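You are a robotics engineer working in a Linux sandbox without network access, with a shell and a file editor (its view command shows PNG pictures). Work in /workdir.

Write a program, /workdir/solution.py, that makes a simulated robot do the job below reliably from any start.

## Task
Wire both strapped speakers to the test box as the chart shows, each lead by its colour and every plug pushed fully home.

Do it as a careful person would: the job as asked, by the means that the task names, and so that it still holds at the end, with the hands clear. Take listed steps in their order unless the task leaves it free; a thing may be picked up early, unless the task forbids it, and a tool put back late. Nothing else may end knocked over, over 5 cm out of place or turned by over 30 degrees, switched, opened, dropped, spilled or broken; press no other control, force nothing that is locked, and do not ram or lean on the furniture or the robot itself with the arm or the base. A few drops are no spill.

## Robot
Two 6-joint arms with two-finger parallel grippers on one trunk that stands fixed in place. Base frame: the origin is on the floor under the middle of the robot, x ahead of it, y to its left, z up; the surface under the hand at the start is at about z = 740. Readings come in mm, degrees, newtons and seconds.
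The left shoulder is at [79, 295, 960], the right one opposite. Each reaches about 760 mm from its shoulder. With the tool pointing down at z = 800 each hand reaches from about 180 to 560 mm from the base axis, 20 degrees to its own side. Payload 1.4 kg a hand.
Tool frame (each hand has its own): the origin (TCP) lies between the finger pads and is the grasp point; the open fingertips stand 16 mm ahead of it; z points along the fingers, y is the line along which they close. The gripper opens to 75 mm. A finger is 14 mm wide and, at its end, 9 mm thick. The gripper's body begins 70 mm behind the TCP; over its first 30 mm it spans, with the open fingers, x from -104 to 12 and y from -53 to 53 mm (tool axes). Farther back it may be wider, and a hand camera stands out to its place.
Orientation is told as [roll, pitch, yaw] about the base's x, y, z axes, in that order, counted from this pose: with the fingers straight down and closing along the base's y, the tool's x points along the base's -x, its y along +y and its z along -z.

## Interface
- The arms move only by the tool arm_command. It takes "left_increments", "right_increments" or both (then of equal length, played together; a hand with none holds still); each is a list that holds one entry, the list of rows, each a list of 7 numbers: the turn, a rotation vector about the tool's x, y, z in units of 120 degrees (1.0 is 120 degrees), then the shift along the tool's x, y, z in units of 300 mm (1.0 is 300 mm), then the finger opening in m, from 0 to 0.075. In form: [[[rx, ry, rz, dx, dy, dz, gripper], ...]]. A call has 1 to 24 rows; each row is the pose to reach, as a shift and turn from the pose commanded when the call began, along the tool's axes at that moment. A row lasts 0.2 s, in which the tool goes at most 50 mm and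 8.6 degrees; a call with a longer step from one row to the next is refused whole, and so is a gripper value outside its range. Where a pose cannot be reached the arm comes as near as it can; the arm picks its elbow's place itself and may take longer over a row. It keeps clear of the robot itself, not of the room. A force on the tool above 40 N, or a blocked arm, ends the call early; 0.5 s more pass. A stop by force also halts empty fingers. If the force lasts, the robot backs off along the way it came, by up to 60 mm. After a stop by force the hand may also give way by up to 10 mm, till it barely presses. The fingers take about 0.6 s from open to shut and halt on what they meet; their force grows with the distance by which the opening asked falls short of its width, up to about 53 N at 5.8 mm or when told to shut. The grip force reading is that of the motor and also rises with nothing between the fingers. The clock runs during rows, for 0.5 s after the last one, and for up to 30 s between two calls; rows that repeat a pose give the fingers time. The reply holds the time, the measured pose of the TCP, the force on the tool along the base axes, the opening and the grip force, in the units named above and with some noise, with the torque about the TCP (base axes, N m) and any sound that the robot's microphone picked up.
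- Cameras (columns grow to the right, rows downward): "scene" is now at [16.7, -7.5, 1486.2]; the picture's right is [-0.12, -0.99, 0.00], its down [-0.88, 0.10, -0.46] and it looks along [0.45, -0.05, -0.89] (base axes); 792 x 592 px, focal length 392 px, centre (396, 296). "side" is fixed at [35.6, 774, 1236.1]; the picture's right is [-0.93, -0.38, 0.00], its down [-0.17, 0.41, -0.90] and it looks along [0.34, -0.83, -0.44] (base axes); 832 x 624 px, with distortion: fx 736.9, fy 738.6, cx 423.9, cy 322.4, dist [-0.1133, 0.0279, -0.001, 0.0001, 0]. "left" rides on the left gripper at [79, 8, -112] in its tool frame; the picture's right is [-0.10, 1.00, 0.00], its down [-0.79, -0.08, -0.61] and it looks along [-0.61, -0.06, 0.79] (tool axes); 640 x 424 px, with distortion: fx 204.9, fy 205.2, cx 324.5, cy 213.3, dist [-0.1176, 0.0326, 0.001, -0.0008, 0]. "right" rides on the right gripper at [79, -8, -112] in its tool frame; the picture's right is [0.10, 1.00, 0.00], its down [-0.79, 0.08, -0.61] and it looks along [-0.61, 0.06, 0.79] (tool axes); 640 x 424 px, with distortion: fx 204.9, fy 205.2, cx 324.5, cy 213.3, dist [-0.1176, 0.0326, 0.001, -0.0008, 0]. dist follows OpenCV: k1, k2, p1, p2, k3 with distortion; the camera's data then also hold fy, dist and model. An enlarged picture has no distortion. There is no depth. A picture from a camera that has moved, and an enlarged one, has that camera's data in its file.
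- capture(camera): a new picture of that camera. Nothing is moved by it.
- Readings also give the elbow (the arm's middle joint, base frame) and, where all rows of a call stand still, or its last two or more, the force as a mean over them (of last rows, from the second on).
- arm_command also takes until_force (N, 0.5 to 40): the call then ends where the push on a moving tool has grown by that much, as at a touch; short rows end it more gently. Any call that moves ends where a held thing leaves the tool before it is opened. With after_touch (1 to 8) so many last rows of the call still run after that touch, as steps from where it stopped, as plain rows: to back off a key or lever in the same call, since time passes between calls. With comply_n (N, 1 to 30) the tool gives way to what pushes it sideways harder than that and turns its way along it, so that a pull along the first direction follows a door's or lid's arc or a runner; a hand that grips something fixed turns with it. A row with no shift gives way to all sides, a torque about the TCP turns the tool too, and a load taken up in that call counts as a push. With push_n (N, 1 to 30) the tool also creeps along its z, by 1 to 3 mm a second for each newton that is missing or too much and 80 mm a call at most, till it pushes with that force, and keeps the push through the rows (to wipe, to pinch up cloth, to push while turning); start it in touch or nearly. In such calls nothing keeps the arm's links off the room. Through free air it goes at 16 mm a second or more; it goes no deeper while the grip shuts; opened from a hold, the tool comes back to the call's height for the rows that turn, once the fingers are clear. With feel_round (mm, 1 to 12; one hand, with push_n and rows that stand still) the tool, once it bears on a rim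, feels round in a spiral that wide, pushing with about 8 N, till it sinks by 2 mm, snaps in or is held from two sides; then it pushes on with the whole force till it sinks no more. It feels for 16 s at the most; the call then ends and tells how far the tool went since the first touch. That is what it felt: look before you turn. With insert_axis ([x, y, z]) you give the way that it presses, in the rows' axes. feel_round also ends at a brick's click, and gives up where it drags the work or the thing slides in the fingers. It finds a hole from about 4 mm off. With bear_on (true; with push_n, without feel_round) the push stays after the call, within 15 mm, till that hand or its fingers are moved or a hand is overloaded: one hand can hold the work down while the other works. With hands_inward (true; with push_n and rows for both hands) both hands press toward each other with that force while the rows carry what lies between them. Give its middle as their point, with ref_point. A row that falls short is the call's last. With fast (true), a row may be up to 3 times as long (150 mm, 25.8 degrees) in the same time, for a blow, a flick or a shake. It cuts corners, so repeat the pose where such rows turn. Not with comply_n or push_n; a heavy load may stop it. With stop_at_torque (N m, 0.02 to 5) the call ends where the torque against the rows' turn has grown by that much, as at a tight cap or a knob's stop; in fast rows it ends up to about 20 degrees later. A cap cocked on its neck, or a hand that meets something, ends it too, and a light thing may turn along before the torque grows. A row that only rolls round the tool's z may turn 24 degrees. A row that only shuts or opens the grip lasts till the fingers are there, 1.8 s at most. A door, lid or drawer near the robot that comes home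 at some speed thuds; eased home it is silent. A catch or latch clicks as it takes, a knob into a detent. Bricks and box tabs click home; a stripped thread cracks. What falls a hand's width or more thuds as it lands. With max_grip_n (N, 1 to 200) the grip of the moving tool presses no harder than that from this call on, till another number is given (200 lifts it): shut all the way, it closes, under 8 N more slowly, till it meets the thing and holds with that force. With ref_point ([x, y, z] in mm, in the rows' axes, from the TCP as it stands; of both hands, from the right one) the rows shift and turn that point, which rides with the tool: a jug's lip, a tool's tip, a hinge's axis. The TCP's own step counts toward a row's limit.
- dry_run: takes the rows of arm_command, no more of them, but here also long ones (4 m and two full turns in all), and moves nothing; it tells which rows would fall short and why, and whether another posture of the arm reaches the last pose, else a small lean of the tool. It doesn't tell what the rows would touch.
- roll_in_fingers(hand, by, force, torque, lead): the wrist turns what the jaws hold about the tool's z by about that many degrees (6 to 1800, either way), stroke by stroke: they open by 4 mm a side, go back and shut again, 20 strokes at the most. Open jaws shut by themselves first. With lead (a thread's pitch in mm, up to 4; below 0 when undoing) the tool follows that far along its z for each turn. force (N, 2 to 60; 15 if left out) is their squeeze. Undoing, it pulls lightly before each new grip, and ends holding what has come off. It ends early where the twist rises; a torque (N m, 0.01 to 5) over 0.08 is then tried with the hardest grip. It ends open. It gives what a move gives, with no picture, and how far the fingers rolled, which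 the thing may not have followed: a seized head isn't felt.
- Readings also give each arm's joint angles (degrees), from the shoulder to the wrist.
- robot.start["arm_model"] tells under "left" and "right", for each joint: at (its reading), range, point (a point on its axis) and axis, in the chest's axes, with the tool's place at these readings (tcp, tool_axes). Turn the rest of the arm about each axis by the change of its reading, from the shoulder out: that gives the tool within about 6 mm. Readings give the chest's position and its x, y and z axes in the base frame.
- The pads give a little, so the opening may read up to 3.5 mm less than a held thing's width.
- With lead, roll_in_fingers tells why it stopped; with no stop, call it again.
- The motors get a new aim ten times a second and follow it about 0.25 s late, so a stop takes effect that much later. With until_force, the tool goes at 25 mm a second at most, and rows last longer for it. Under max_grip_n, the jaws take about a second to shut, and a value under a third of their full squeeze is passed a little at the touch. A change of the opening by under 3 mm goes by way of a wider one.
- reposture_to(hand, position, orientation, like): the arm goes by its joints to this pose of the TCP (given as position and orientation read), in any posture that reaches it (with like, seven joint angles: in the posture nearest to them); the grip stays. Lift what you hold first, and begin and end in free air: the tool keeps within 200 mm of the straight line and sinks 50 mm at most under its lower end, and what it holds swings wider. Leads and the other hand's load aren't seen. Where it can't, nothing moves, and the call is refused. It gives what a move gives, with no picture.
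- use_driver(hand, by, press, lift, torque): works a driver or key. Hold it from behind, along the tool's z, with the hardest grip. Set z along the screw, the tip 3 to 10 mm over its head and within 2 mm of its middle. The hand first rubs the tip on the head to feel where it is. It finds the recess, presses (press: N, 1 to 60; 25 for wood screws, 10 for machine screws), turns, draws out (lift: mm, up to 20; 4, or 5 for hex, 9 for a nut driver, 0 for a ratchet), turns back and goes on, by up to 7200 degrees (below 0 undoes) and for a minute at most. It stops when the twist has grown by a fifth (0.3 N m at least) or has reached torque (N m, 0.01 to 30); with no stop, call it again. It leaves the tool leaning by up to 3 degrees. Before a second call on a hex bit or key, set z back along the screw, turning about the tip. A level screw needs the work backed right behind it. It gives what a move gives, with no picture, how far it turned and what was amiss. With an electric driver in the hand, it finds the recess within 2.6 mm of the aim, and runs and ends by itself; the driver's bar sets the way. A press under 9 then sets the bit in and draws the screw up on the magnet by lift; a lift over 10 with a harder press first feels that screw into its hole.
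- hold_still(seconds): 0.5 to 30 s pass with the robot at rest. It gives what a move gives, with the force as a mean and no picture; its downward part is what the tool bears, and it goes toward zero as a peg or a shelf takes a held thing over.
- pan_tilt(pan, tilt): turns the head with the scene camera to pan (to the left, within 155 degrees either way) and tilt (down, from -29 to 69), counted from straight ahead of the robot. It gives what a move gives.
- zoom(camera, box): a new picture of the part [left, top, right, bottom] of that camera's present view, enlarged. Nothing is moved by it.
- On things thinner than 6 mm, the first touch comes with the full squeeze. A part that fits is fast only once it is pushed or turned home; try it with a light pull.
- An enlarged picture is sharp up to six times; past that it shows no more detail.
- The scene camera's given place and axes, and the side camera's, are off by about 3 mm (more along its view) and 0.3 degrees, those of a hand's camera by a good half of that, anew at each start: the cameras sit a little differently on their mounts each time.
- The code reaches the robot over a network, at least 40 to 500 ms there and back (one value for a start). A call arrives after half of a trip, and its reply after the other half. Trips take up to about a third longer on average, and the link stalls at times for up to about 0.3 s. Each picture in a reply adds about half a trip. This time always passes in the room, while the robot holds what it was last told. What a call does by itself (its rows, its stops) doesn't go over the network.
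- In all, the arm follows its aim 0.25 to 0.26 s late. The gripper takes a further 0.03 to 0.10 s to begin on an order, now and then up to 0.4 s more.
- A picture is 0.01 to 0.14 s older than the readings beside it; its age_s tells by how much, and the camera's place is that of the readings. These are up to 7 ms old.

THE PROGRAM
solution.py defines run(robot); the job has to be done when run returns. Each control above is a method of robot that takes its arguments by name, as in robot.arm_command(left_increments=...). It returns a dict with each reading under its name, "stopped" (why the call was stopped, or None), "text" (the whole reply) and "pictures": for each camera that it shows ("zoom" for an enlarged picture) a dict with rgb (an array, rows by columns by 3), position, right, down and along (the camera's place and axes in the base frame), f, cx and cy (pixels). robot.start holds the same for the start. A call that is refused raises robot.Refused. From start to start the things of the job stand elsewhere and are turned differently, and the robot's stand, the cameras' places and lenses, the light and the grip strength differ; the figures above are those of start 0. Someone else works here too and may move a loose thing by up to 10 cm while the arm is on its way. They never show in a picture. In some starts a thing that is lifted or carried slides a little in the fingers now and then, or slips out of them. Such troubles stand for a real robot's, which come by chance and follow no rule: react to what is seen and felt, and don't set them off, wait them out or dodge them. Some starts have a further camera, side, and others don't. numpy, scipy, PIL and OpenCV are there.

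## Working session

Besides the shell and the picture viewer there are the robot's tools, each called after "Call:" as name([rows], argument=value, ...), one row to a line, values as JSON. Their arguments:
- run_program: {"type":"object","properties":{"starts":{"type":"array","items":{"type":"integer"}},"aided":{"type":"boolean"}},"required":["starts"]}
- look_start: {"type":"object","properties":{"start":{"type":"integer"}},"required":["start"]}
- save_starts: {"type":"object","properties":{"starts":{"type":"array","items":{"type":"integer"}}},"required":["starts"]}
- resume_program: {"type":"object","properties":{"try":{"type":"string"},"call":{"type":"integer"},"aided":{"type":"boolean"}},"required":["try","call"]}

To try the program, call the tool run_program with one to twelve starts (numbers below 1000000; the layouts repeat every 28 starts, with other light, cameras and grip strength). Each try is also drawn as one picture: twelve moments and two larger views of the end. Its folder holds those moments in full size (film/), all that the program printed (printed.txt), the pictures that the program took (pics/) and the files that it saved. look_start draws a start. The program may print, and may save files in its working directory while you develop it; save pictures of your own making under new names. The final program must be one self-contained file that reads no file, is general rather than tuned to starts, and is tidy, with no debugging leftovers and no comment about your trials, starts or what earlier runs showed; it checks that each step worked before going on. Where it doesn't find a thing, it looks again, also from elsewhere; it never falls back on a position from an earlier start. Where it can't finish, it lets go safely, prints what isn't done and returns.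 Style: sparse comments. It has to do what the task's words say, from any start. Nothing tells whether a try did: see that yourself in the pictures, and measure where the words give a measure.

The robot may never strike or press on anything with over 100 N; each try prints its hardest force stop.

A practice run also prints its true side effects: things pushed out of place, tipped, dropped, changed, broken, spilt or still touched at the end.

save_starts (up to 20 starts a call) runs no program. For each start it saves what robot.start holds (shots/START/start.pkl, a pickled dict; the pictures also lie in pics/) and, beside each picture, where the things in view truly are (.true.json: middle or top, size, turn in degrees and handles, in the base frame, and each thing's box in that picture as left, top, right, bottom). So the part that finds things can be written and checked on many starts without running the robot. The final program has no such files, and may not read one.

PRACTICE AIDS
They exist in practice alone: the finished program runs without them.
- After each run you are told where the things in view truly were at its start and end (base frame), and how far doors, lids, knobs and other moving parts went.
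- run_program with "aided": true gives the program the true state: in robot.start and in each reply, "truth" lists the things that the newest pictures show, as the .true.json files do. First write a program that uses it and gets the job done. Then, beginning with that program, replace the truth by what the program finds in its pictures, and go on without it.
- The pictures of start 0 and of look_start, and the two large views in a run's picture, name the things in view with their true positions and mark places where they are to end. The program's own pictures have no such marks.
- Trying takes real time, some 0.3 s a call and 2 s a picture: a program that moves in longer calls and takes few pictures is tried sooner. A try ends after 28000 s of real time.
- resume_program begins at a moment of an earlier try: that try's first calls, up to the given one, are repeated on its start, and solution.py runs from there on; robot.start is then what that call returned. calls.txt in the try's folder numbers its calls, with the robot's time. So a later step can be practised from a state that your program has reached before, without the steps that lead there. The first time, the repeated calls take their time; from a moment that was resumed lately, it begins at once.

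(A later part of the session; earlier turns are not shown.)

View /workdir/viz/a.png

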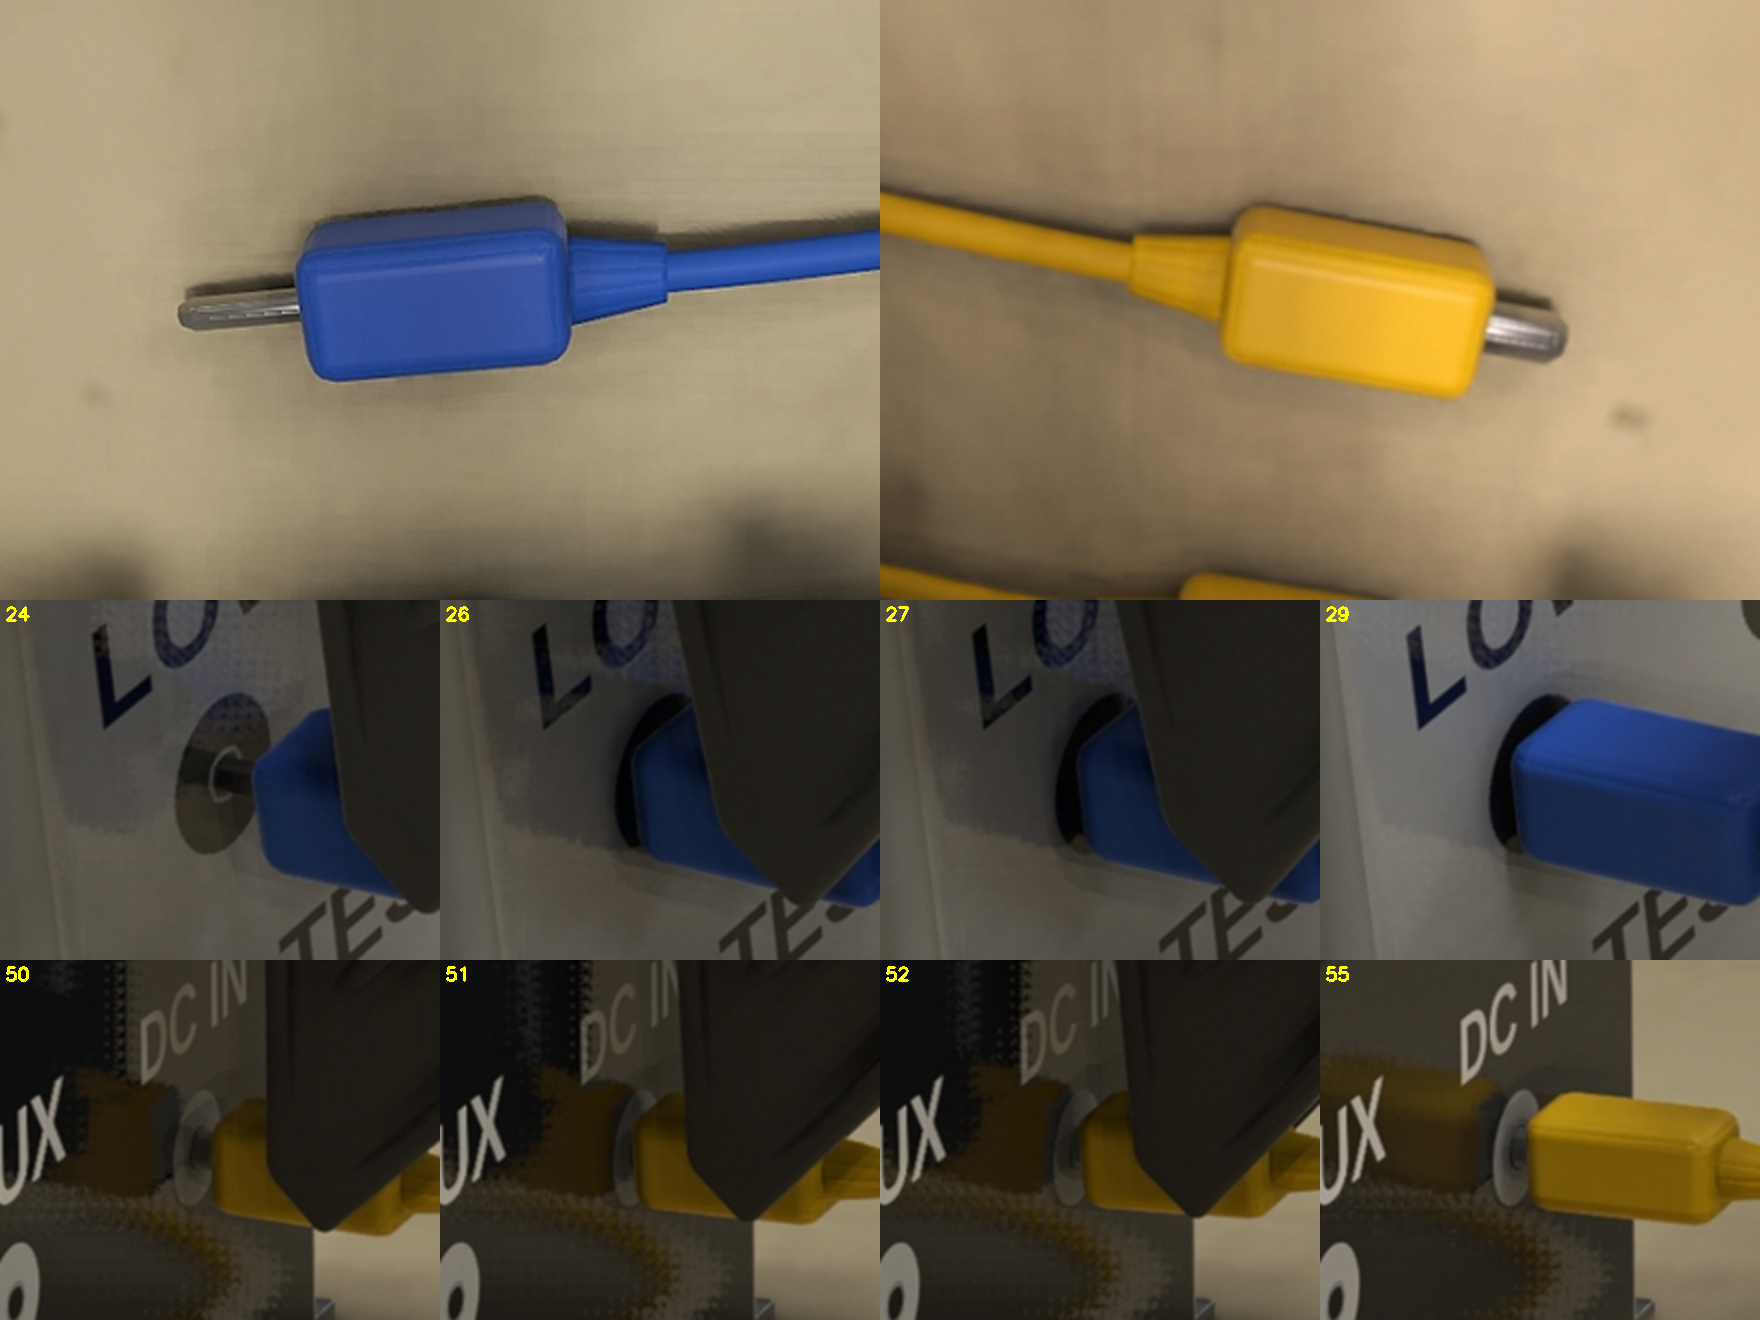

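```bash
cd /workdir; ls; ls src exp runs; wc -l src/* exp/*
```

```text
build.py
dv.py
exp
mont.py
pics
pics.py
runs
shots
show.py
solution.py
src
start0
t1.py
t10.py
t11.py
t2.py
t3.py
t4.py
t5.py
t6.py
t7.py
t8.py
t9.py
tt.py
viz
exp:
base.py
e1.py
e2.py
e3.py
e4.py
e5.py
reach.py
x1.py
x2.py
x3.py
x4.py
x5.py
x6.py

runs:
003_start0
004_start1
004_start13
004_start17
004_start19
004_start21
004_start23
004_start26
004_start3
004_start4
004_start5
004_start7
004_start8
005_start0
006_start0
007_start0
008_start0
008_start4
008_start7
009_start0
010_start0
011_start0
011_start4
012_start0
013_start0
014_start0
014_start7
015_start0

src:
a_geom.py
b_bench.py
c_plug.py
d_arm.py
y_run.py
z_dev.py
  132 src/a_geom.py
  180 src/b_bench.py
  149 src/c_plug.py
  176 src/d_arm.py
    2 src/y_run.py
   44 src/z_dev.py
   98 exp/base.py
   25 exp/e1.py
   12 exp/e2.py
   34 exp/e3.py
   34 exp/e4.py
   29 exp/e5.py
   11 exp/reach.py
   70 exp/x1.py
   17 exp/x2.py
   74 exp/x3.py
   41 exp/x4.py
   93 exp/x5.py
   86 exp/x6.py
 1307 total
```

```bash
cd /workdir; cat src/a_geom.py src/b_bench.py
```

```text
"""Wire two speakers to a test box as the chart shows.

Lengths are in mm, angles in degrees, places in the robot's base frame.
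"""
import itertools
from dataclasses import dataclass, field

import cv2
import numpy as np
from scipy import ndimage
from scipy.optimize import least_squares
from scipy.spatial import ConvexHull, cKDTree
from scipy.spatial.transform import Rotation

UP = np.array([0.0, 0.0, 1.0])
TOOL_DOWN = np.diag([-1.0, 1.0, -1.0])


# ---------------------------------------------------------------- geometry

def turn(vector):
    return cv2.Rodrigues(np.radians(np.asarray(vector, float)))[0]


def turn_vector(matrix):
    return Rotation.from_matrix(matrix).as_rotvec(degrees=True)


def frame(yaw, rise=0.0, roll=0.0):
    """Axes (ahead, left, up) of a thing that points along yaw and rises by rise."""
    return Rotation.from_euler("ZYX", [yaw, -rise, roll], degrees=True).as_matrix()


def heading(vector):
    return float(np.degrees(np.arctan2(vector[1], vector[0])))


def wrap(angle):
    return (angle + 180.0) % 360.0 - 180.0


def unit(vector):
    return vector / np.linalg.norm(vector, axis=-1, keepdims=True)


def circle(count):
    angles = np.arange(count) * 2 * np.pi / count
    return np.stack([np.cos(angles), np.sin(angles)], -1)


class Pose:
    """A place p with axes R; a * b chains two poses, a(x) maps points."""

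    def __init__(self, p=(0, 0, 0), R=np.eye(3)):
        self.p = np.array(p, float)
        self.R = np.array(R, float)

    def __call__(self, points):
        return np.asarray(points, float) @ self.R.T + self.p

    def __mul__(self, other):
        return Pose(self(other.p), self.R @ other.R)

    def inverse(self):
        return Pose(-self.R.T @ self.p, self.R.T)

    def shifted(self, offset):
        return Pose(self.p + offset, self.R)

    def nudged(self, step):
        """Shifted by step[:3] and turned by step[3:], both along its own axes."""
        return self * Pose(step[:3], turn(step[3:]))

    def toward(self, other, share):
        return Pose(self.p + share * (other.p - self.p),
                    self.R @ turn(share * turn_vector(self.R.T @ other.R)))

    def gap(self, other):
        return np.linalg.norm(other.p - self.p), np.linalg.norm(turn_vector(self.R.T @ other.R))


class View:
    """A picture with its camera model."""

    def __init__(self, data):
        self.rgb = np.asarray(data["rgb"], np.float32)
        self.size = np.array(self.rgb.shape[1::-1], float)
        axes = np.stack([data["right"], data["down"], data["along"]], 1)
        self.pose = Pose(data["position"], Rotation.from_matrix(axes).as_matrix())
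        self.f = np.array([data["f"], data.get("fy", data["f"])], float)
        self.c = np.array([data["cx"], data["cy"]], float)
        self.dist = data.get("dist")

    def project(self, points):
        local = (np.asarray(points, float) - self.pose.p) @ self.pose.R
        n = local[..., :2] / np.maximum(local[..., 2:], 1e-3)
        if self.dist is not None:
            k1, k2, p1, p2, k3 = self.dist
            u, v = n[..., 0], n[..., 1]
            r = np.minimum(u * u + v * v, 25.0)
            gain = 1 + r * (k1 + r * (k2 + r * k3))
            n = np.stack([u * gain + 2 * p1 * u * v + p2 * (r + 2 * u * u),
                          v * gain + p1 * (r + 2 * v * v) + 2 * p2 * u * v], -1)
        return n * self.f + self.c

    def inside(self, pixels, margin=0.0):
        return np.all((pixels >= margin) & (pixels <= self.size - 1 - margin), -1)

    def box_around(self, points):
        pixels = self.project(points)
        low, high = np.maximum(pixels.min(0), 0), np.minimum(pixels.max(0), self.size)
        return [int(round(v)) for v in (*low, *high)]

    def box_at(self, point, times):
        half = self.size / times / 2
        middle = np.clip(self.project(point), half, self.size - half)
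        return [int(round(v)) for v in (*(middle - half), *(middle + half))]


def sample(image, pixels):
    """Bilinear values of an image at pixels of any shape."""
    flat = np.clip(pixels, -10, 5000).astype(np.float32).reshape(-1, 2)
    padded = np.resize(flat, (-(-len(flat) // 512), 512, 2))
    values = cv2.remap(image, padded, None, cv2.INTER_LINEAR, borderMode=cv2.BORDER_REPLICATE)
    tail = image.shape[2:]
    return values.reshape(-1, *tail)[:len(flat)].reshape(pixels.shape[:-1] + tail)


def grid(first, second, third):
    return np.squeeze(np.stack(np.meshgrid(first, second, third, indexing="ij"), -1).astype(float))


# ---------------------------------------------------------------- sockets

TABLE_Z = 740.0
SOCKET_HEIGHT = 47.5
DISC_RADIUS = 8.0
SOCKETS = ["teal AUX", "teal DC IN", "LOW", "MID", "HIGH", "5 V", "9 V", "12 V",
           "black AUX", "black DC IN"]
BOX_SOCKETS = np.array([120.0, 75.0, 30.0, -30.0, -75.0, -120.0])
DISC_SIGN = np.array([1, 1, -1, -1, -1, -1, -1, -1, 1, 1])


def disc_contrast(view, centres, axes, rank=2):
    """How well each centre fits a light (first result) or a dark socket disc."""
    grey = view.rgb.mean(2)
    ring = circle(12) @ axes[:, 1:].T
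    inner = sample(grey, view.project(centres[..., None, :] + 5.8 * ring))
    outer = sample(grey, view.project(centres[..., None, :] + 10.2 * ring))
    contrast = np.sort((inner - outer) / (inner + outer + 8), -1)
    seen = view.inside(view.project(centres), 3)
    return {1: np.clip(contrast[..., rank], 0, 0.2) * seen,
            -1: np.clip(-contrast[..., -1 - rank], 0, 0.2) * seen}


def fit_disc(view, centre, axes, sign, reach=2.5, least=0.6):
    """Centre and radius of a socket's disc in the given plane, from its rim."""
    grey = cv2.GaussianBlur(view.rgb.mean(2), (0, 0), 0.7)
    spokes = circle(48)
    shape = np.array([0, 0, DISC_RADIUS, 0, 0], float)
    basis = np.c_[spokes, np.ones(48), spokes[:, 0] ** 2 - spokes[:, 1] ** 2, 2 * spokes.prod(1)]
    for span in (reach, 1.3):
        centre = centre + axes[:, 1:] @ shape[:2]
        shape[:2] = 0
        radii = (basis @ shape)[:, None] + np.arange(-span, span + 0.01, 0.1)
        pixels = view.project(centre + (radii[..., None] * spokes[:, None]) @ axes[:, 1:].T)
        profile = sample(grey, pixels)
        slope = -sign * ndimage.gaussian_filter1d(profile, 2.0, axis=1, order=1)
        best = slope.argmax(1)
        near = np.abs(np.arange(radii.shape[1]) - best[:, None]) <= 5
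        weight = np.maximum(slope - 0.5 * slope.max(1, keepdims=True), 1e-6) * near
        found = (weight * radii).sum(1) / weight.sum(1)
        strength = slope.max(1) / (profile.mean(1) + 5)
        usable = (strength > max(0.012, 0.4 * np.percentile(strength, 75))) & view.inside(pixels).all(1)
        usable &= (best > 0) & (best < radii.shape[1] - 1)
        if usable.mean() < least:
            return None
        prior = np.diag([0, 0, 0.1, 0.15, 0.15])
        shape = np.array([0, 0, DISC_RADIUS, 0, 0], float)
        for scale in (2.0, 1.0, 0.5, 0.3, 0.2, 0.2):
            trust = usable / (1 + ((found - basis @ shape) / scale) ** 2)
            shape = np.linalg.lstsq(np.r_[basis * trust[:, None], prior],
                                    np.r_[found * trust, prior[:, 2] * DISC_RADIUS], rcond=None)[0]
    share = np.mean(usable & (np.abs(found - basis @ shape) < 0.3))
    if share < least or abs(shape[2] / DISC_RADIUS - 1) > 0.2:
        return None
    return centre + axes[:, 1:] @ shape[:2], shape[2] + shape[3]


@dataclass
class Bench:
    """The row of devices: origin amid the box's sockets, x into their fronts."""
    pose: Pose
    along: np.ndarray

    def socket(self, index):
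        return self.pose([0, self.along[index], 0])

    def sockets(self):
        return self.pose(np.outer(self.along, [0, 1, 0]))


def find_bench(view):
    """Find the box by its row of six dark discs, then a pair of light ones on each side."""
    level = TABLE_Z + SOCKET_HEIGHT
    xs, ys = np.arange(380.0, 660.0), np.arange(-520.0, 521.0)
    score = disc_contrast(view, grid(xs, ys, level), np.eye(3), rank=3)
    score = {sign: ndimage.maximum_filter(s, 3) + s for sign, s in score.items()}
    best = (0.0,)
    for yaw in np.arange(-20, 20.1, 0.5):
        steps = np.outer(BOX_SOCKETS, frame(yaw)[:2, 1]).round().astype(int)
        total = sum(np.roll(score[-1], -step, (0, 1)) for step in steps)
        if total.max() > best[0]:
            best = (total.max(), yaw, np.unravel_index(total.argmax(), total.shape))
    if best[0] < 0.7:
        return None
    pose = Pose([xs[best[2][0]], ys[best[2][1]], level], frame(best[1]))
    light = ndimage.maximum_filter(score[1], (9, 1))
    pairs = []
    for side in (1, -1):
        offsets = side * np.arange(170.0, 420.0)
        places = pose(np.outer(offsets, [0, 1, 0]))
        line = sample(light.astype(np.float32), np.c_[places[:, 1] - ys[0], places[:, 0] - xs[0]])
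        line = ndimage.uniform_filter1d(line, 3)
        value, start, gap = max((np.sqrt(line[i] * line[i + gap]), i, gap)
                                for gap in range(48, 70) for i in range(len(line) - gap))
        if value < 0.06:
            return None
        pairs.append(sorted(offsets[[start, start + gap]], reverse=True))
    return Bench(pose, np.r_[pairs[0], BOX_SOCKETS, pairs[1]])


def refine_bench(bench, views):
    """Fit the row to the discs' rims in enlarged pictures."""
    found = {}
    for view, index in itertools.product(views, range(len(SOCKETS))):
        guess = bench.socket(index)
        if index in found or not view.inside(view.project(guess), 25):
            continue
        near = guess + grid(0, np.arange(-6, 6.1), np.arange(-9, 9.1)).reshape(-1, 3) @ bench.pose.R.T
        score = disc_contrast(view, near, bench.pose.R)[DISC_SIGN[index]]
        if score.max() < 0.03:
            continue
        disc = fit_disc(view, np.average(near, 0, score ** 4), bench.pose.R, DISC_SIGN[index])
        if disc:
            ray = disc[0] - view.pose.p
            found[index] = view.pose.p + ray * (guess[2] - view.pose.p[2]) / ray[2]
    box = [i for i in found if DISC_SIGN[i] < 0]
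    if len(box) < 3 or len(found) < 7:
        return None
    points = np.array(list(found.values()))
    slope, offset = np.polyfit(points[:, 1], points[:, 0], 1)
    pose = Pose([offset, 0, points[0, 2]], frame(-np.degrees(np.arctan(slope))))
    places = {i: pose.inverse()(p)[1] for i, p in found.items()}
    scale, middle = np.polyfit(bench.along[box], [places[i] for i in box], 1)
    along = bench.along.copy()
    for i in set(found) - set(box):
        along[i] = (places[i] - middle) / scale
    return Bench(Pose(pose([0, middle, 0]), pose.R), along)


def match_sockets(view, bench, reach):
    """Pixels and apparent sizes of the sockets in a hand's picture, whose pose is off by up to reach."""
    ys, zs = np.arange(-420.0, 420.0, 1.5), np.arange(-reach - 15.0, reach + 15.1, 1.5)
    plane = grid(0, ys, zs)
    score = disc_contrast(view, bench.pose(plane), bench.pose.R)
    peaks = []
    for sign, values in score.items():
        labels, count = ndimage.label(ndimage.binary_dilation(values > 0.05))
        peaks += [(sign, *plane[tuple(np.round(c).astype(int))][1:])
                  for c in ndimage.center_of_mass(values ** 2, labels, range(1, count + 1))]
    discs = [(sign, fit_disc(view, bench.pose([0, y, z]), bench.pose.R, sign)) for sign, y, z in peaks[:40]]
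    discs = [(sign, *disc) for sign, disc in discs if disc]
    if not discs:
        return []
    signs = np.array([d[0] for d in discs])
    places = bench.pose.inverse()(np.array([d[1] for d in discs]))[:, 1:]
    foot = bench.pose.inverse()(view.pose.p)
    slack = reach * (1 + ((bench.along - foot[1]) / foot[0]) ** 2 * 0.6)
    offsets = places[None] - np.c_[bench.along, np.zeros(len(SOCKETS))][:, None]
    allowed = (DISC_SIGN[:, None] == signs) & (np.linalg.norm(offsets, axis=2) < slack[:, None])
    candidates = list(zip(*np.nonzero(allowed)))

    # To first order a wrong camera pose bends the row like this; keep the largest set that agrees.
    u = (bench.along - foot[1]) / foot[0]
    zero = np.zeros_like(u)
    bend = np.stack([np.c_[u ** 0, zero, 0.7 * u, zero, 0.7 * u * u],
                     np.c_[zero, u ** 0, zero, 0.7 * u, zero]], 1) * reach / 2
    best = (-np.inf, [])
    for seed in itertools.chain(itertools.combinations(candidates, 1), itertools.combinations(candidates, 2)):
        chosen = list(seed)
        if len({i for i, _ in chosen}) < len(chosen) or len({j for _, j in chosen}) < len(chosen):
            continue
        while True:
            rows = np.concatenate([bend[i] / (1 + u[i] ** 2) for i, _ in chosen])
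            seen = np.concatenate([offsets[i, j] / (1 + u[i] ** 2) for i, j in chosen])
            spread = np.linalg.inv(rows.T @ rows + np.eye(5))
            state = spread @ rows.T @ seen
            cost = np.sum((rows @ state - seen) ** 2) + state @ state
            best = max(best, (10 * len(chosen) - cost, list(chosen)))
            misses = []
            for i, j in candidates:
                if all(i != a and j != b for a, b in chosen):
                    miss = offsets[i, j] - bend[i] @ state
                    room = bend[i] @ spread @ bend[i].T + np.eye(2) * (1 + u[i] ** 2) ** 2
                    misses.append((miss @ np.linalg.solve(room, miss), i, j))
            if not misses or min(misses)[0] > 10:
                break
            chosen.append(min(misses)[1:])
    return [(i, view.project(discs[j][1]), discs[j][2]) for i, j in best[1]]
```

```bash
cd /workdir; cat src/c_plug.py src/d_arm.py
```

```text
# ---------------------------------------------------------------- plugs

# Hue, its tolerance and the least saturation of each lead's colour.
COLOURS = {"red": (3, 13, 0.45), "yellow": (46, 9, 0.58), "green": (130, 28, 0.34), "blue": (223, 16, 0.42)}
BODY = np.array([14.0, 7.0, 7.0])
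BODY_ROUNDING = 3.0
SLEEVE = [(-14.0, 4.8), (-24.0, 3.0)]
PIN_LENGTH = {"audio": 14.0, "power": 10.0}


def colour_mask(rgb, colour):
    hue, tolerance, saturation = COLOURS[colour]
    hsv = cv2.cvtColor(np.asarray(rgb, np.float32).reshape(-1, 1, 3), cv2.COLOR_RGB2HSV).reshape(rgb.shape)
    return ((np.abs(wrap(hsv[..., 0] - hue)) < tolerance) & (hsv[..., 1] > saturation)
            & (hsv[..., 1] * hsv[..., 2] > 12))


def plug_parts():
    """Surface points of a plug's body and of the sleeve behind it; x runs toward the pin."""
    steps = np.radians(np.arange(0, 91, 15))
    corner = np.array([[np.cos(a), np.sin(a) * np.cos(b), np.sin(a) * np.sin(b)] for a in steps for b in steps])
    corner = BODY - BODY_ROUNDING + BODY_ROUNDING * corner
    body = np.concatenate([corner * signs for signs in itertools.product((1, -1), repeat=3)])
    return body, np.concatenate([np.c_[np.full(20, x), r * circle(20)] for x, r in SLEEVE])


PLUG_PARTS = plug_parts()


def plug_outline(view, pose):
    """Points of the plug that lie on its outline in the view, with the outline's normals."""
    hulls = [ConvexHull(view.project(pose(part))) for part in PLUG_PARTS]
    points, normals = [], []
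    for part, hull, other in zip(PLUG_PARTS, hulls, hulls[::-1]):
        loop = np.r_[hull.vertices, hull.vertices[0]]
        run = np.r_[0, np.cumsum(np.linalg.norm(np.diff(hull.points[loop], axis=0), axis=1))]
        at = np.arange(0, run[-1] - 1e-6, hulls[0].area / 120)
        edge = np.searchsorted(run, at, "right") - 1
        share = ((at - run[edge]) / (run[edge + 1] - run[edge]))[:, None]
        places = part[loop[edge]] * (1 - share) + part[loop[edge + 1]] * share
        along = unit(hull.points[loop[edge + 1]] - hull.points[loop[edge]])
        outside = (view.project(pose(places)) @ other.equations[:, :2].T + other.equations[:, 2]).max(1)
        keep = (outside > hulls[0].area / 100) & (places[:, 0] > SLEEVE[1][0] + 0.5)
        points.append(places[keep])
        normals.append(np.c_[along[:, 1], -along[:, 0]][keep])
    return np.concatenate(points), np.concatenate(normals)


def tint(rgb, colour):
    """How strongly each pixel leans toward a colour: 0 for grey, 1 for the pure hue."""
    pure = cv2.cvtColor(np.float32([[[COLOURS[colour][0], 1, 1]]]), cv2.COLOR_HSV2RGB)[0, 0]
    pure -= pure.mean()
    along = rgb @ pure / (pure @ pure)
    across = np.linalg.norm(rgb - rgb.mean(-1, keepdims=True) - along[..., None] * pure, axis=-1)
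    return np.maximum(along - 0.7 * across, 0) / (rgb.max(-1) + 12)


def outline_edges(view, colour, pixels, normals, reach):
    """How far out along each normal the plug's edge lies, and how clear that edge is."""
    steps = np.arange(-reach - 2, reach + 2.01, 0.5)
    lines = pixels[:, None] + steps[:, None] * normals[:, None]
    side = normals[:, None, ::-1] * [1, -1]
    profile = np.mean([sample(view.rgb, lines + k * side) for k in (-1, 0, 1)], 0)
    tints, logs = tint(profile, colour), np.log(profile + 15)
    inner, outer = tints[:, :-8], tints[:, 8:]
    clear = (np.tanh(np.linalg.norm(logs[:, 6:-2] - logs[:, 2:-6], axis=2) / 0.5)
             * np.clip((inner - outer) / (0.5 * inner + 0.05), 0, 1)
             * np.clip(inner / COLOURS[colour][2] * 4 - 1, 0, 1) * view.inside(lines[:, 8:]))
    best = (clear * np.exp(-0.5 * (steps[4:-4] / reach) ** 2)).argmax(1)
    found = steps[4:-4][best]
    change = np.linalg.norm(np.diff((profile / 255) ** 2.2, axis=1), axis=2) ** 2 + 1e-12
    between = (steps[1:] + steps[:-1]) / 2
    for _ in range(2):
        weight = change * np.exp(-0.5 * ((between - found[:, None]) / 1.3) ** 2)
        found = (weight * between).sum(1) / weight.sum(1)
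    return found, clear[np.arange(len(best)), best]


def fit_plug(view, colour, start, prior, spread, reach=4.0):
    """Fit a plug's outline. spread says how far each of its six freedoms may lie from prior.

    Returns the pose and the share of the outline that was found in place.
    """
    pose = start
    per_mm = view.f[0] / ((pose.p - view.pose.p) @ view.pose.R[:, 2])
    floor = max(0.6, 0.12 * per_mm)
    for span in reach * per_mm * np.array([1, 1, 0.6, 0.4, 0.25, 0.15, 0.1, 0.1]):
        points, normals = plug_outline(view, pose)
        pixels = view.project(pose(points))
        offsets, clear = outline_edges(view, colour, pixels, normals, max(span, 2.0))
        found = clear > 0.08
        if found.sum() < 15:
            return pose, 0.0
        slopes = np.stack([((view.project(pose.nudged(0.05 * e)(points)) - pixels) * normals).sum(1) / 0.05
                           for e in np.eye(6)], 1)[found]
        away = np.r_[(prior.p - pose.p) @ pose.R, turn_vector(pose.R.T @ prior.R)]
        scale = max(span / 3, floor)
        step = np.zeros(6)
        for _ in range(4):
            trust = np.sqrt(clear[found] / (1 + ((offsets[found] - slopes @ step) / scale) ** 2)) / (1.5 * scale)
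            step = np.linalg.lstsq(np.r_[slopes * trust[:, None], np.diag(1 / np.array(spread))],
                                   np.r_[offsets[found] * trust, away / spread], rcond=None)[0]
        pose = pose.nudged(step)
    return pose, np.sum(np.abs(offsets[found] - slopes @ step) < 2.2 * floor) / len(points)


def plug_likeness(view, mask, centres, axes):
    """How like a plug the mask looks at each centre, from 0 to 1."""
    def share(points):
        return sample(mask, view.project(centres[..., None, :] + points @ axes.T)).mean(-1)

    sight = unit((centres.reshape(-1, 3).mean(0) - view.pose.p) @ axes)
    across = np.linalg.svd(sight[None])[2][1:]
    flat = PLUG_PARTS[0] @ across.T
    hull = ConvexHull(flat)
    rays = circle(20) @ np.linalg.cholesky(np.cov(flat.T)).T
    rim = rays * (-hull.equations[:, 2] / np.maximum(rays @ hull.equations[:, :2].T, 1e-9)).min(1)[:, None]
    body = share(np.r_[rim - 1.8 * unit(rim), 0.4 * rim[::4]] @ across)
    around = share((rim + 2.2 * unit(rim)) @ across)
    sleeve = share(np.r_[grid([-16, -19, -22], [-2, 2], 0).reshape(-1, 3), grid([-25, -28, -31], 0, 0)])
    return body ** 2 * (1 - 0.7 * around) * (0.3 + 0.7 * sleeve)


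def lying_plugs(view, colour, xs, ys, yaws=range(0, 360, 10)):
    """Poses of the plugs of one colour on the table, the likeliest first."""
    mask = colour_mask(cv2.GaussianBlur(view.rgb, (0, 0), 0.6), colour).astype(np.float32)
    plane = grid(xs, ys, TABLE_Z + BODY[2])
    pixels = view.project(plane)
    above = ((sample(mask, pixels) > 0.5) & view.inside(pixels)).astype(np.uint8)
    depth = cv2.distanceTransform(np.pad(above, 1), cv2.DIST_L2, 5)[1:-1, 1:-1]
    cores = (depth > 5.0) & (depth >= ndimage.maximum_filter(depth, 9) - 1.0)
    labels, count = ndimage.label(ndimage.binary_dilation(cores, iterations=2))
    plugs = []
    for label in range(1, min(count, 12) + 1):
        centres = plane[ndimage.binary_dilation(labels == label, iterations=2)]
        centres = centres[::1 + len(centres) // 400]
        scores = np.array([plug_likeness(view, mask, centres, frame(yaw)) for yaw in yaws])
        for _ in range(2):
            way, place = np.unravel_index(scores.argmax(), scores.shape)
            if scores[way, place] > 0.5:
                plugs.append((scores[way, place], Pose(centres[place], frame(yaws[way]))))
            scores[:, np.linalg.norm(centres - centres[place], axis=1) < 13] = 0
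    kept = []
    for score, pose in sorted(plugs, key=lambda plug: -plug[0]):
        if all(np.linalg.norm(pose.p - other.p) > 13 for _, other in kept):
            kept.append((score, pose))
    return kept


# ---------------------------------------------------------------- arms

JOINTS = [0, 1, 3, 4, 5, 6]
STICTION = np.array([0.2, 0.6, 0.42, 0.4, 0.35, 0.3])
STIFFNESS = np.array([80.0, 80.0, 80.0, 10.0, 10.0, 10.0]) * 1000
# How far the readings may be off: joint zeros, joint play, the wrist's seat, the base, sag.
ZEROS, PLAY, SEAT, BASE, SAG = slice(0, 6), slice(6, 12), slice(12, 18), slice(18, 21), slice(21, 23)
ERROR_SIZES = np.r_[[0.7, 1.5, 1.2, 1.8, 1.8, 1.8], [0.12, 0.08, 0.08, 0.15, 0.25, 0.25],
                    [2.5] * 3, [0.25] * 3, [5.0] * 3, [0.6, 0.4]]


class Blocked(Exception):
    """A move couldn't be made as planned."""


def tool(yaw, tilt):
    """Axes of a hand that faces yaw, its fingers raised by tilt from straight down."""
    return frame(yaw, tilt) @ TOOL_DOWN


class Chain:
    """Kinematics of one arm."""

    def __init__(self, model, chest):
        self.home = np.array(model["at"])[JOINTS]
        self.limits = np.array(model["range"])[JOINTS].T
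        self.points = chest(np.array(model["point"])[JOINTS])
        self.axes = unit(np.array(model["axis"], float)[JOINTS]) @ chest.R.T
        self.tip = chest * Pose(model["tcp"], Rotation.from_matrix(np.array(model["tool_axes"]).T).as_matrix())

    def links(self, q):
        pose, points, axes = Pose(), [], []
        for point, axis, angle in zip(self.points, self.axes, q - self.home):
            points.append(pose(point))
            axes.append(pose.R @ axis)
            swing = turn(axis * angle)
            pose = pose * Pose(point - swing @ point, swing)
        return pose * self.tip, np.array(points), np.array(axes)

    def forward(self, q, errors=None):
        pose, points, axes = self.links(q)
        if errors is not None:
            bent = q + errors[ZEROS] + errors[PLAY]
            bent[1:3] += errors[SAG] * (np.cross(UP, points[5] - points[1:3]) * axes[1:3]).sum(1) / 300
            pose = self.links(bent)[0].nudged(errors[SEAT]).shifted(errors[BASE])
        return pose, np.r_[np.cross(axes, pose.p - points).T, 200 * axes.T]

    def solve(self, target, q, errors=None, margin=0.0):
        """Joint angles for a pose, and by how many mm they miss it."""
        for _ in range(40):
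            pose, slopes = self.forward(q, errors)
            miss = np.r_[target.p - pose.p, 200 * np.radians(turn_vector(target.R @ pose.R.T))]
            step = np.degrees(np.linalg.solve(slopes.T @ slopes + 30 * np.eye(6), slopes.T @ miss))
            before = q
            q = np.clip(q + step * 25 / max(25, np.abs(step).max()),
                        self.limits[0] + margin, self.limits[1] - margin)
            if np.abs(q - before).max() < 0.003:
                break
        return q, np.linalg.norm(miss)


class Arm:
    """One arm, moved in true poses: what its camera sees corrects its readings."""

    def __init__(self, robot, side):
        self.robot, self.side = robot, side
        self.sign = 1 if side == "left" else -1
        start = robot.start
        self.chain = Chain(start["arm_model"][side], Pose(start["chest position"], np.array(start["chest axes"]).T))
        self.errors, self.doubt = np.zeros(len(ERROR_SIZES)), np.diag(ERROR_SIZES ** 2)
        self.read(start)
        self.aim, self.q_seen, self.opening = self.reading, self.q, min(self.width, 75.0)
        self.lens = View(start["pictures"][side]) if side in start["pictures"] else self.picture()
        self.mount = self.reading.inverse() * self.lens.pose

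    def read(self, reply):
        turned = Rotation.from_euler("xyz", reply[self.side + "_orientation"], degrees=True).as_matrix()
        self.reading = Pose(reply[self.side + "_position"], turned @ TOOL_DOWN)
        self.q = self.chain.solve(self.reading, np.array(reply[self.side + "_joint angles"], float)[JOINTS])[0]
        self.width = reply[self.side + "_width"]
        self.force = np.array(reply[self.side + "_ft_force"], float)

    @property
    def pose(self):
        return self.chain.forward(self.q, self.errors)[0]

    def reaches(self, *poses):
        q = self.chain.home
        for pose in poses:
            q, miss = self.chain.solve(pose, q, self.errors, margin=3.0)
            if miss > 1.0 or q[2] > 165:
                return False
        return True

    def command(self, aims, **options):
        """Send the tool through these commanded poses in one call."""
        steps = [self.aim.inverse() * aim for aim in aims]
        rows = [[*map(float, turn_vector(s.R) / 120), *map(float, s.p / 300), self.opening / 1000] for s in steps]
        reply = self.robot.arm_command(**{self.side + "_increments": [rows]}, **options)
        self.read(reply)
        self.aim = self.reading if reply["stopped"] else aims[-1]
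        note_move(self, reply, options)  #dev
        return reply

    def go(self, *targets, pace=30.0):
        """Move in straight lines, pace mm a row, leading each joint by its friction."""
        pose, q, aims = self.pose, self.q, [self.aim]
        lead = self.chain.solve(self.aim, q)[0] - q
        for target in targets:
            distance, angle = pose.gap(target)
            count = int(max(distance / pace, angle / 5.5)) + 1
            for k in range(1, count + 1):
                before = q
                q, miss = self.chain.solve(pose.toward(target, k / count), q, self.errors)
                lead = np.clip(lead + 4 * (q - before), np.minimum(-STICTION, lead), np.maximum(STICTION, lead))
                last, aim = aims[-1], self.chain.forward(q + lead)[0]
                parts = int(max(np.divide(last.gap(aim), (48.0, 8.3)))) + 1
                aims += [last.toward(aim, (i + 1) / parts) for i in range(parts)]
            pose = target
        for first in range(1, len(aims), 24):
            reply = self.command(aims[first:first + 24])
            if reply["stopped"]:
                raise Blocked(f"the {self.side} arm was stopped: {reply['stopped']}")

    def press(self, target, point, force):
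        """Step toward target and add a force at point, bracing each soft joint against it."""
        pose, slopes = self.chain.forward(self.q, self.errors)
        wrench = np.r_[force, np.cross(point - pose.p, force) / 200]
        step = self.chain.solve(target, self.q, self.errors)[0] - self.q + np.degrees(wrench @ slopes / STIFFNESS)
        q = self.chain.solve(self.aim, self.q)[0]
        parts = int(np.abs(step).max() / 1.5) + 1
        return self.command([self.chain.forward(q + step * (k + 1) / parts)[0] for k in range(parts)])

    def settle(self, target, within=0.7, tries=3):
        for _ in range(tries):
            distance, angle = self.pose.gap(target)
            if distance < within and angle < within:
                break
            self.go(target)

    def grip(self, opening):
        self.opening = opening
        self.command([self.aim] * 3)

    def picture(self, box=None):
        if box is None:
            return View(self.robot.capture(camera=self.side)["pictures"][self.side])
        return View(self.robot.zoom(camera=self.side, box=box)["pictures"]["zoom"])

    def look(self, point=None, times=1.0):
        """A picture from the hand, enlarged about a point if one is given, with its true pose."""
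        self.lens.pose = self.pose * self.mount
        view = self.picture(None if point is None else self.lens.box_at(point, times))
        view.pose = self.pose * self.mount
        return view

    def learn(self, view, points, pixels, noise):
        """Update the arm's errors from known points seen in its newest picture (a Kalman step)."""
        keep = np.ones(len(self.errors))
        keep[PLAY] = np.exp(-np.abs(self.q - self.q_seen) / 3)
        expected = self.errors * keep
        doubt = self.doubt * np.outer(keep, keep) + np.diag((1 - keep ** 2) * ERROR_SIZES ** 2)
        root = np.linalg.cholesky(doubt)

        def misses(step):
            view.pose = self.chain.forward(self.q, expected + root @ step)[0] * self.mount
            miss = (view.project(points) - pixels) / np.reshape(noise, (-1, 1))
            return np.r_[(miss / (1 + (miss ** 2).sum(1, keepdims=True) / 9) ** 0.25).ravel(), step]

        fit = least_squares(misses, np.zeros(len(expected)), method="lm", max_nfev=600)
        self.errors, self.q_seen = expected + root @ fit.x, self.q
        self.doubt = root @ np.linalg.inv(fit.jac.T @ fit.jac) @ root.T
        view.pose = self.pose * self.mount
        note("learn", len(points), "cost %.1f" % (2 * fit.cost), "step %.1f" % (fit.x @ fit.x), np.abs(view.project(points) - pixels).max().round(2), self.errors.round(1))  #dev
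```

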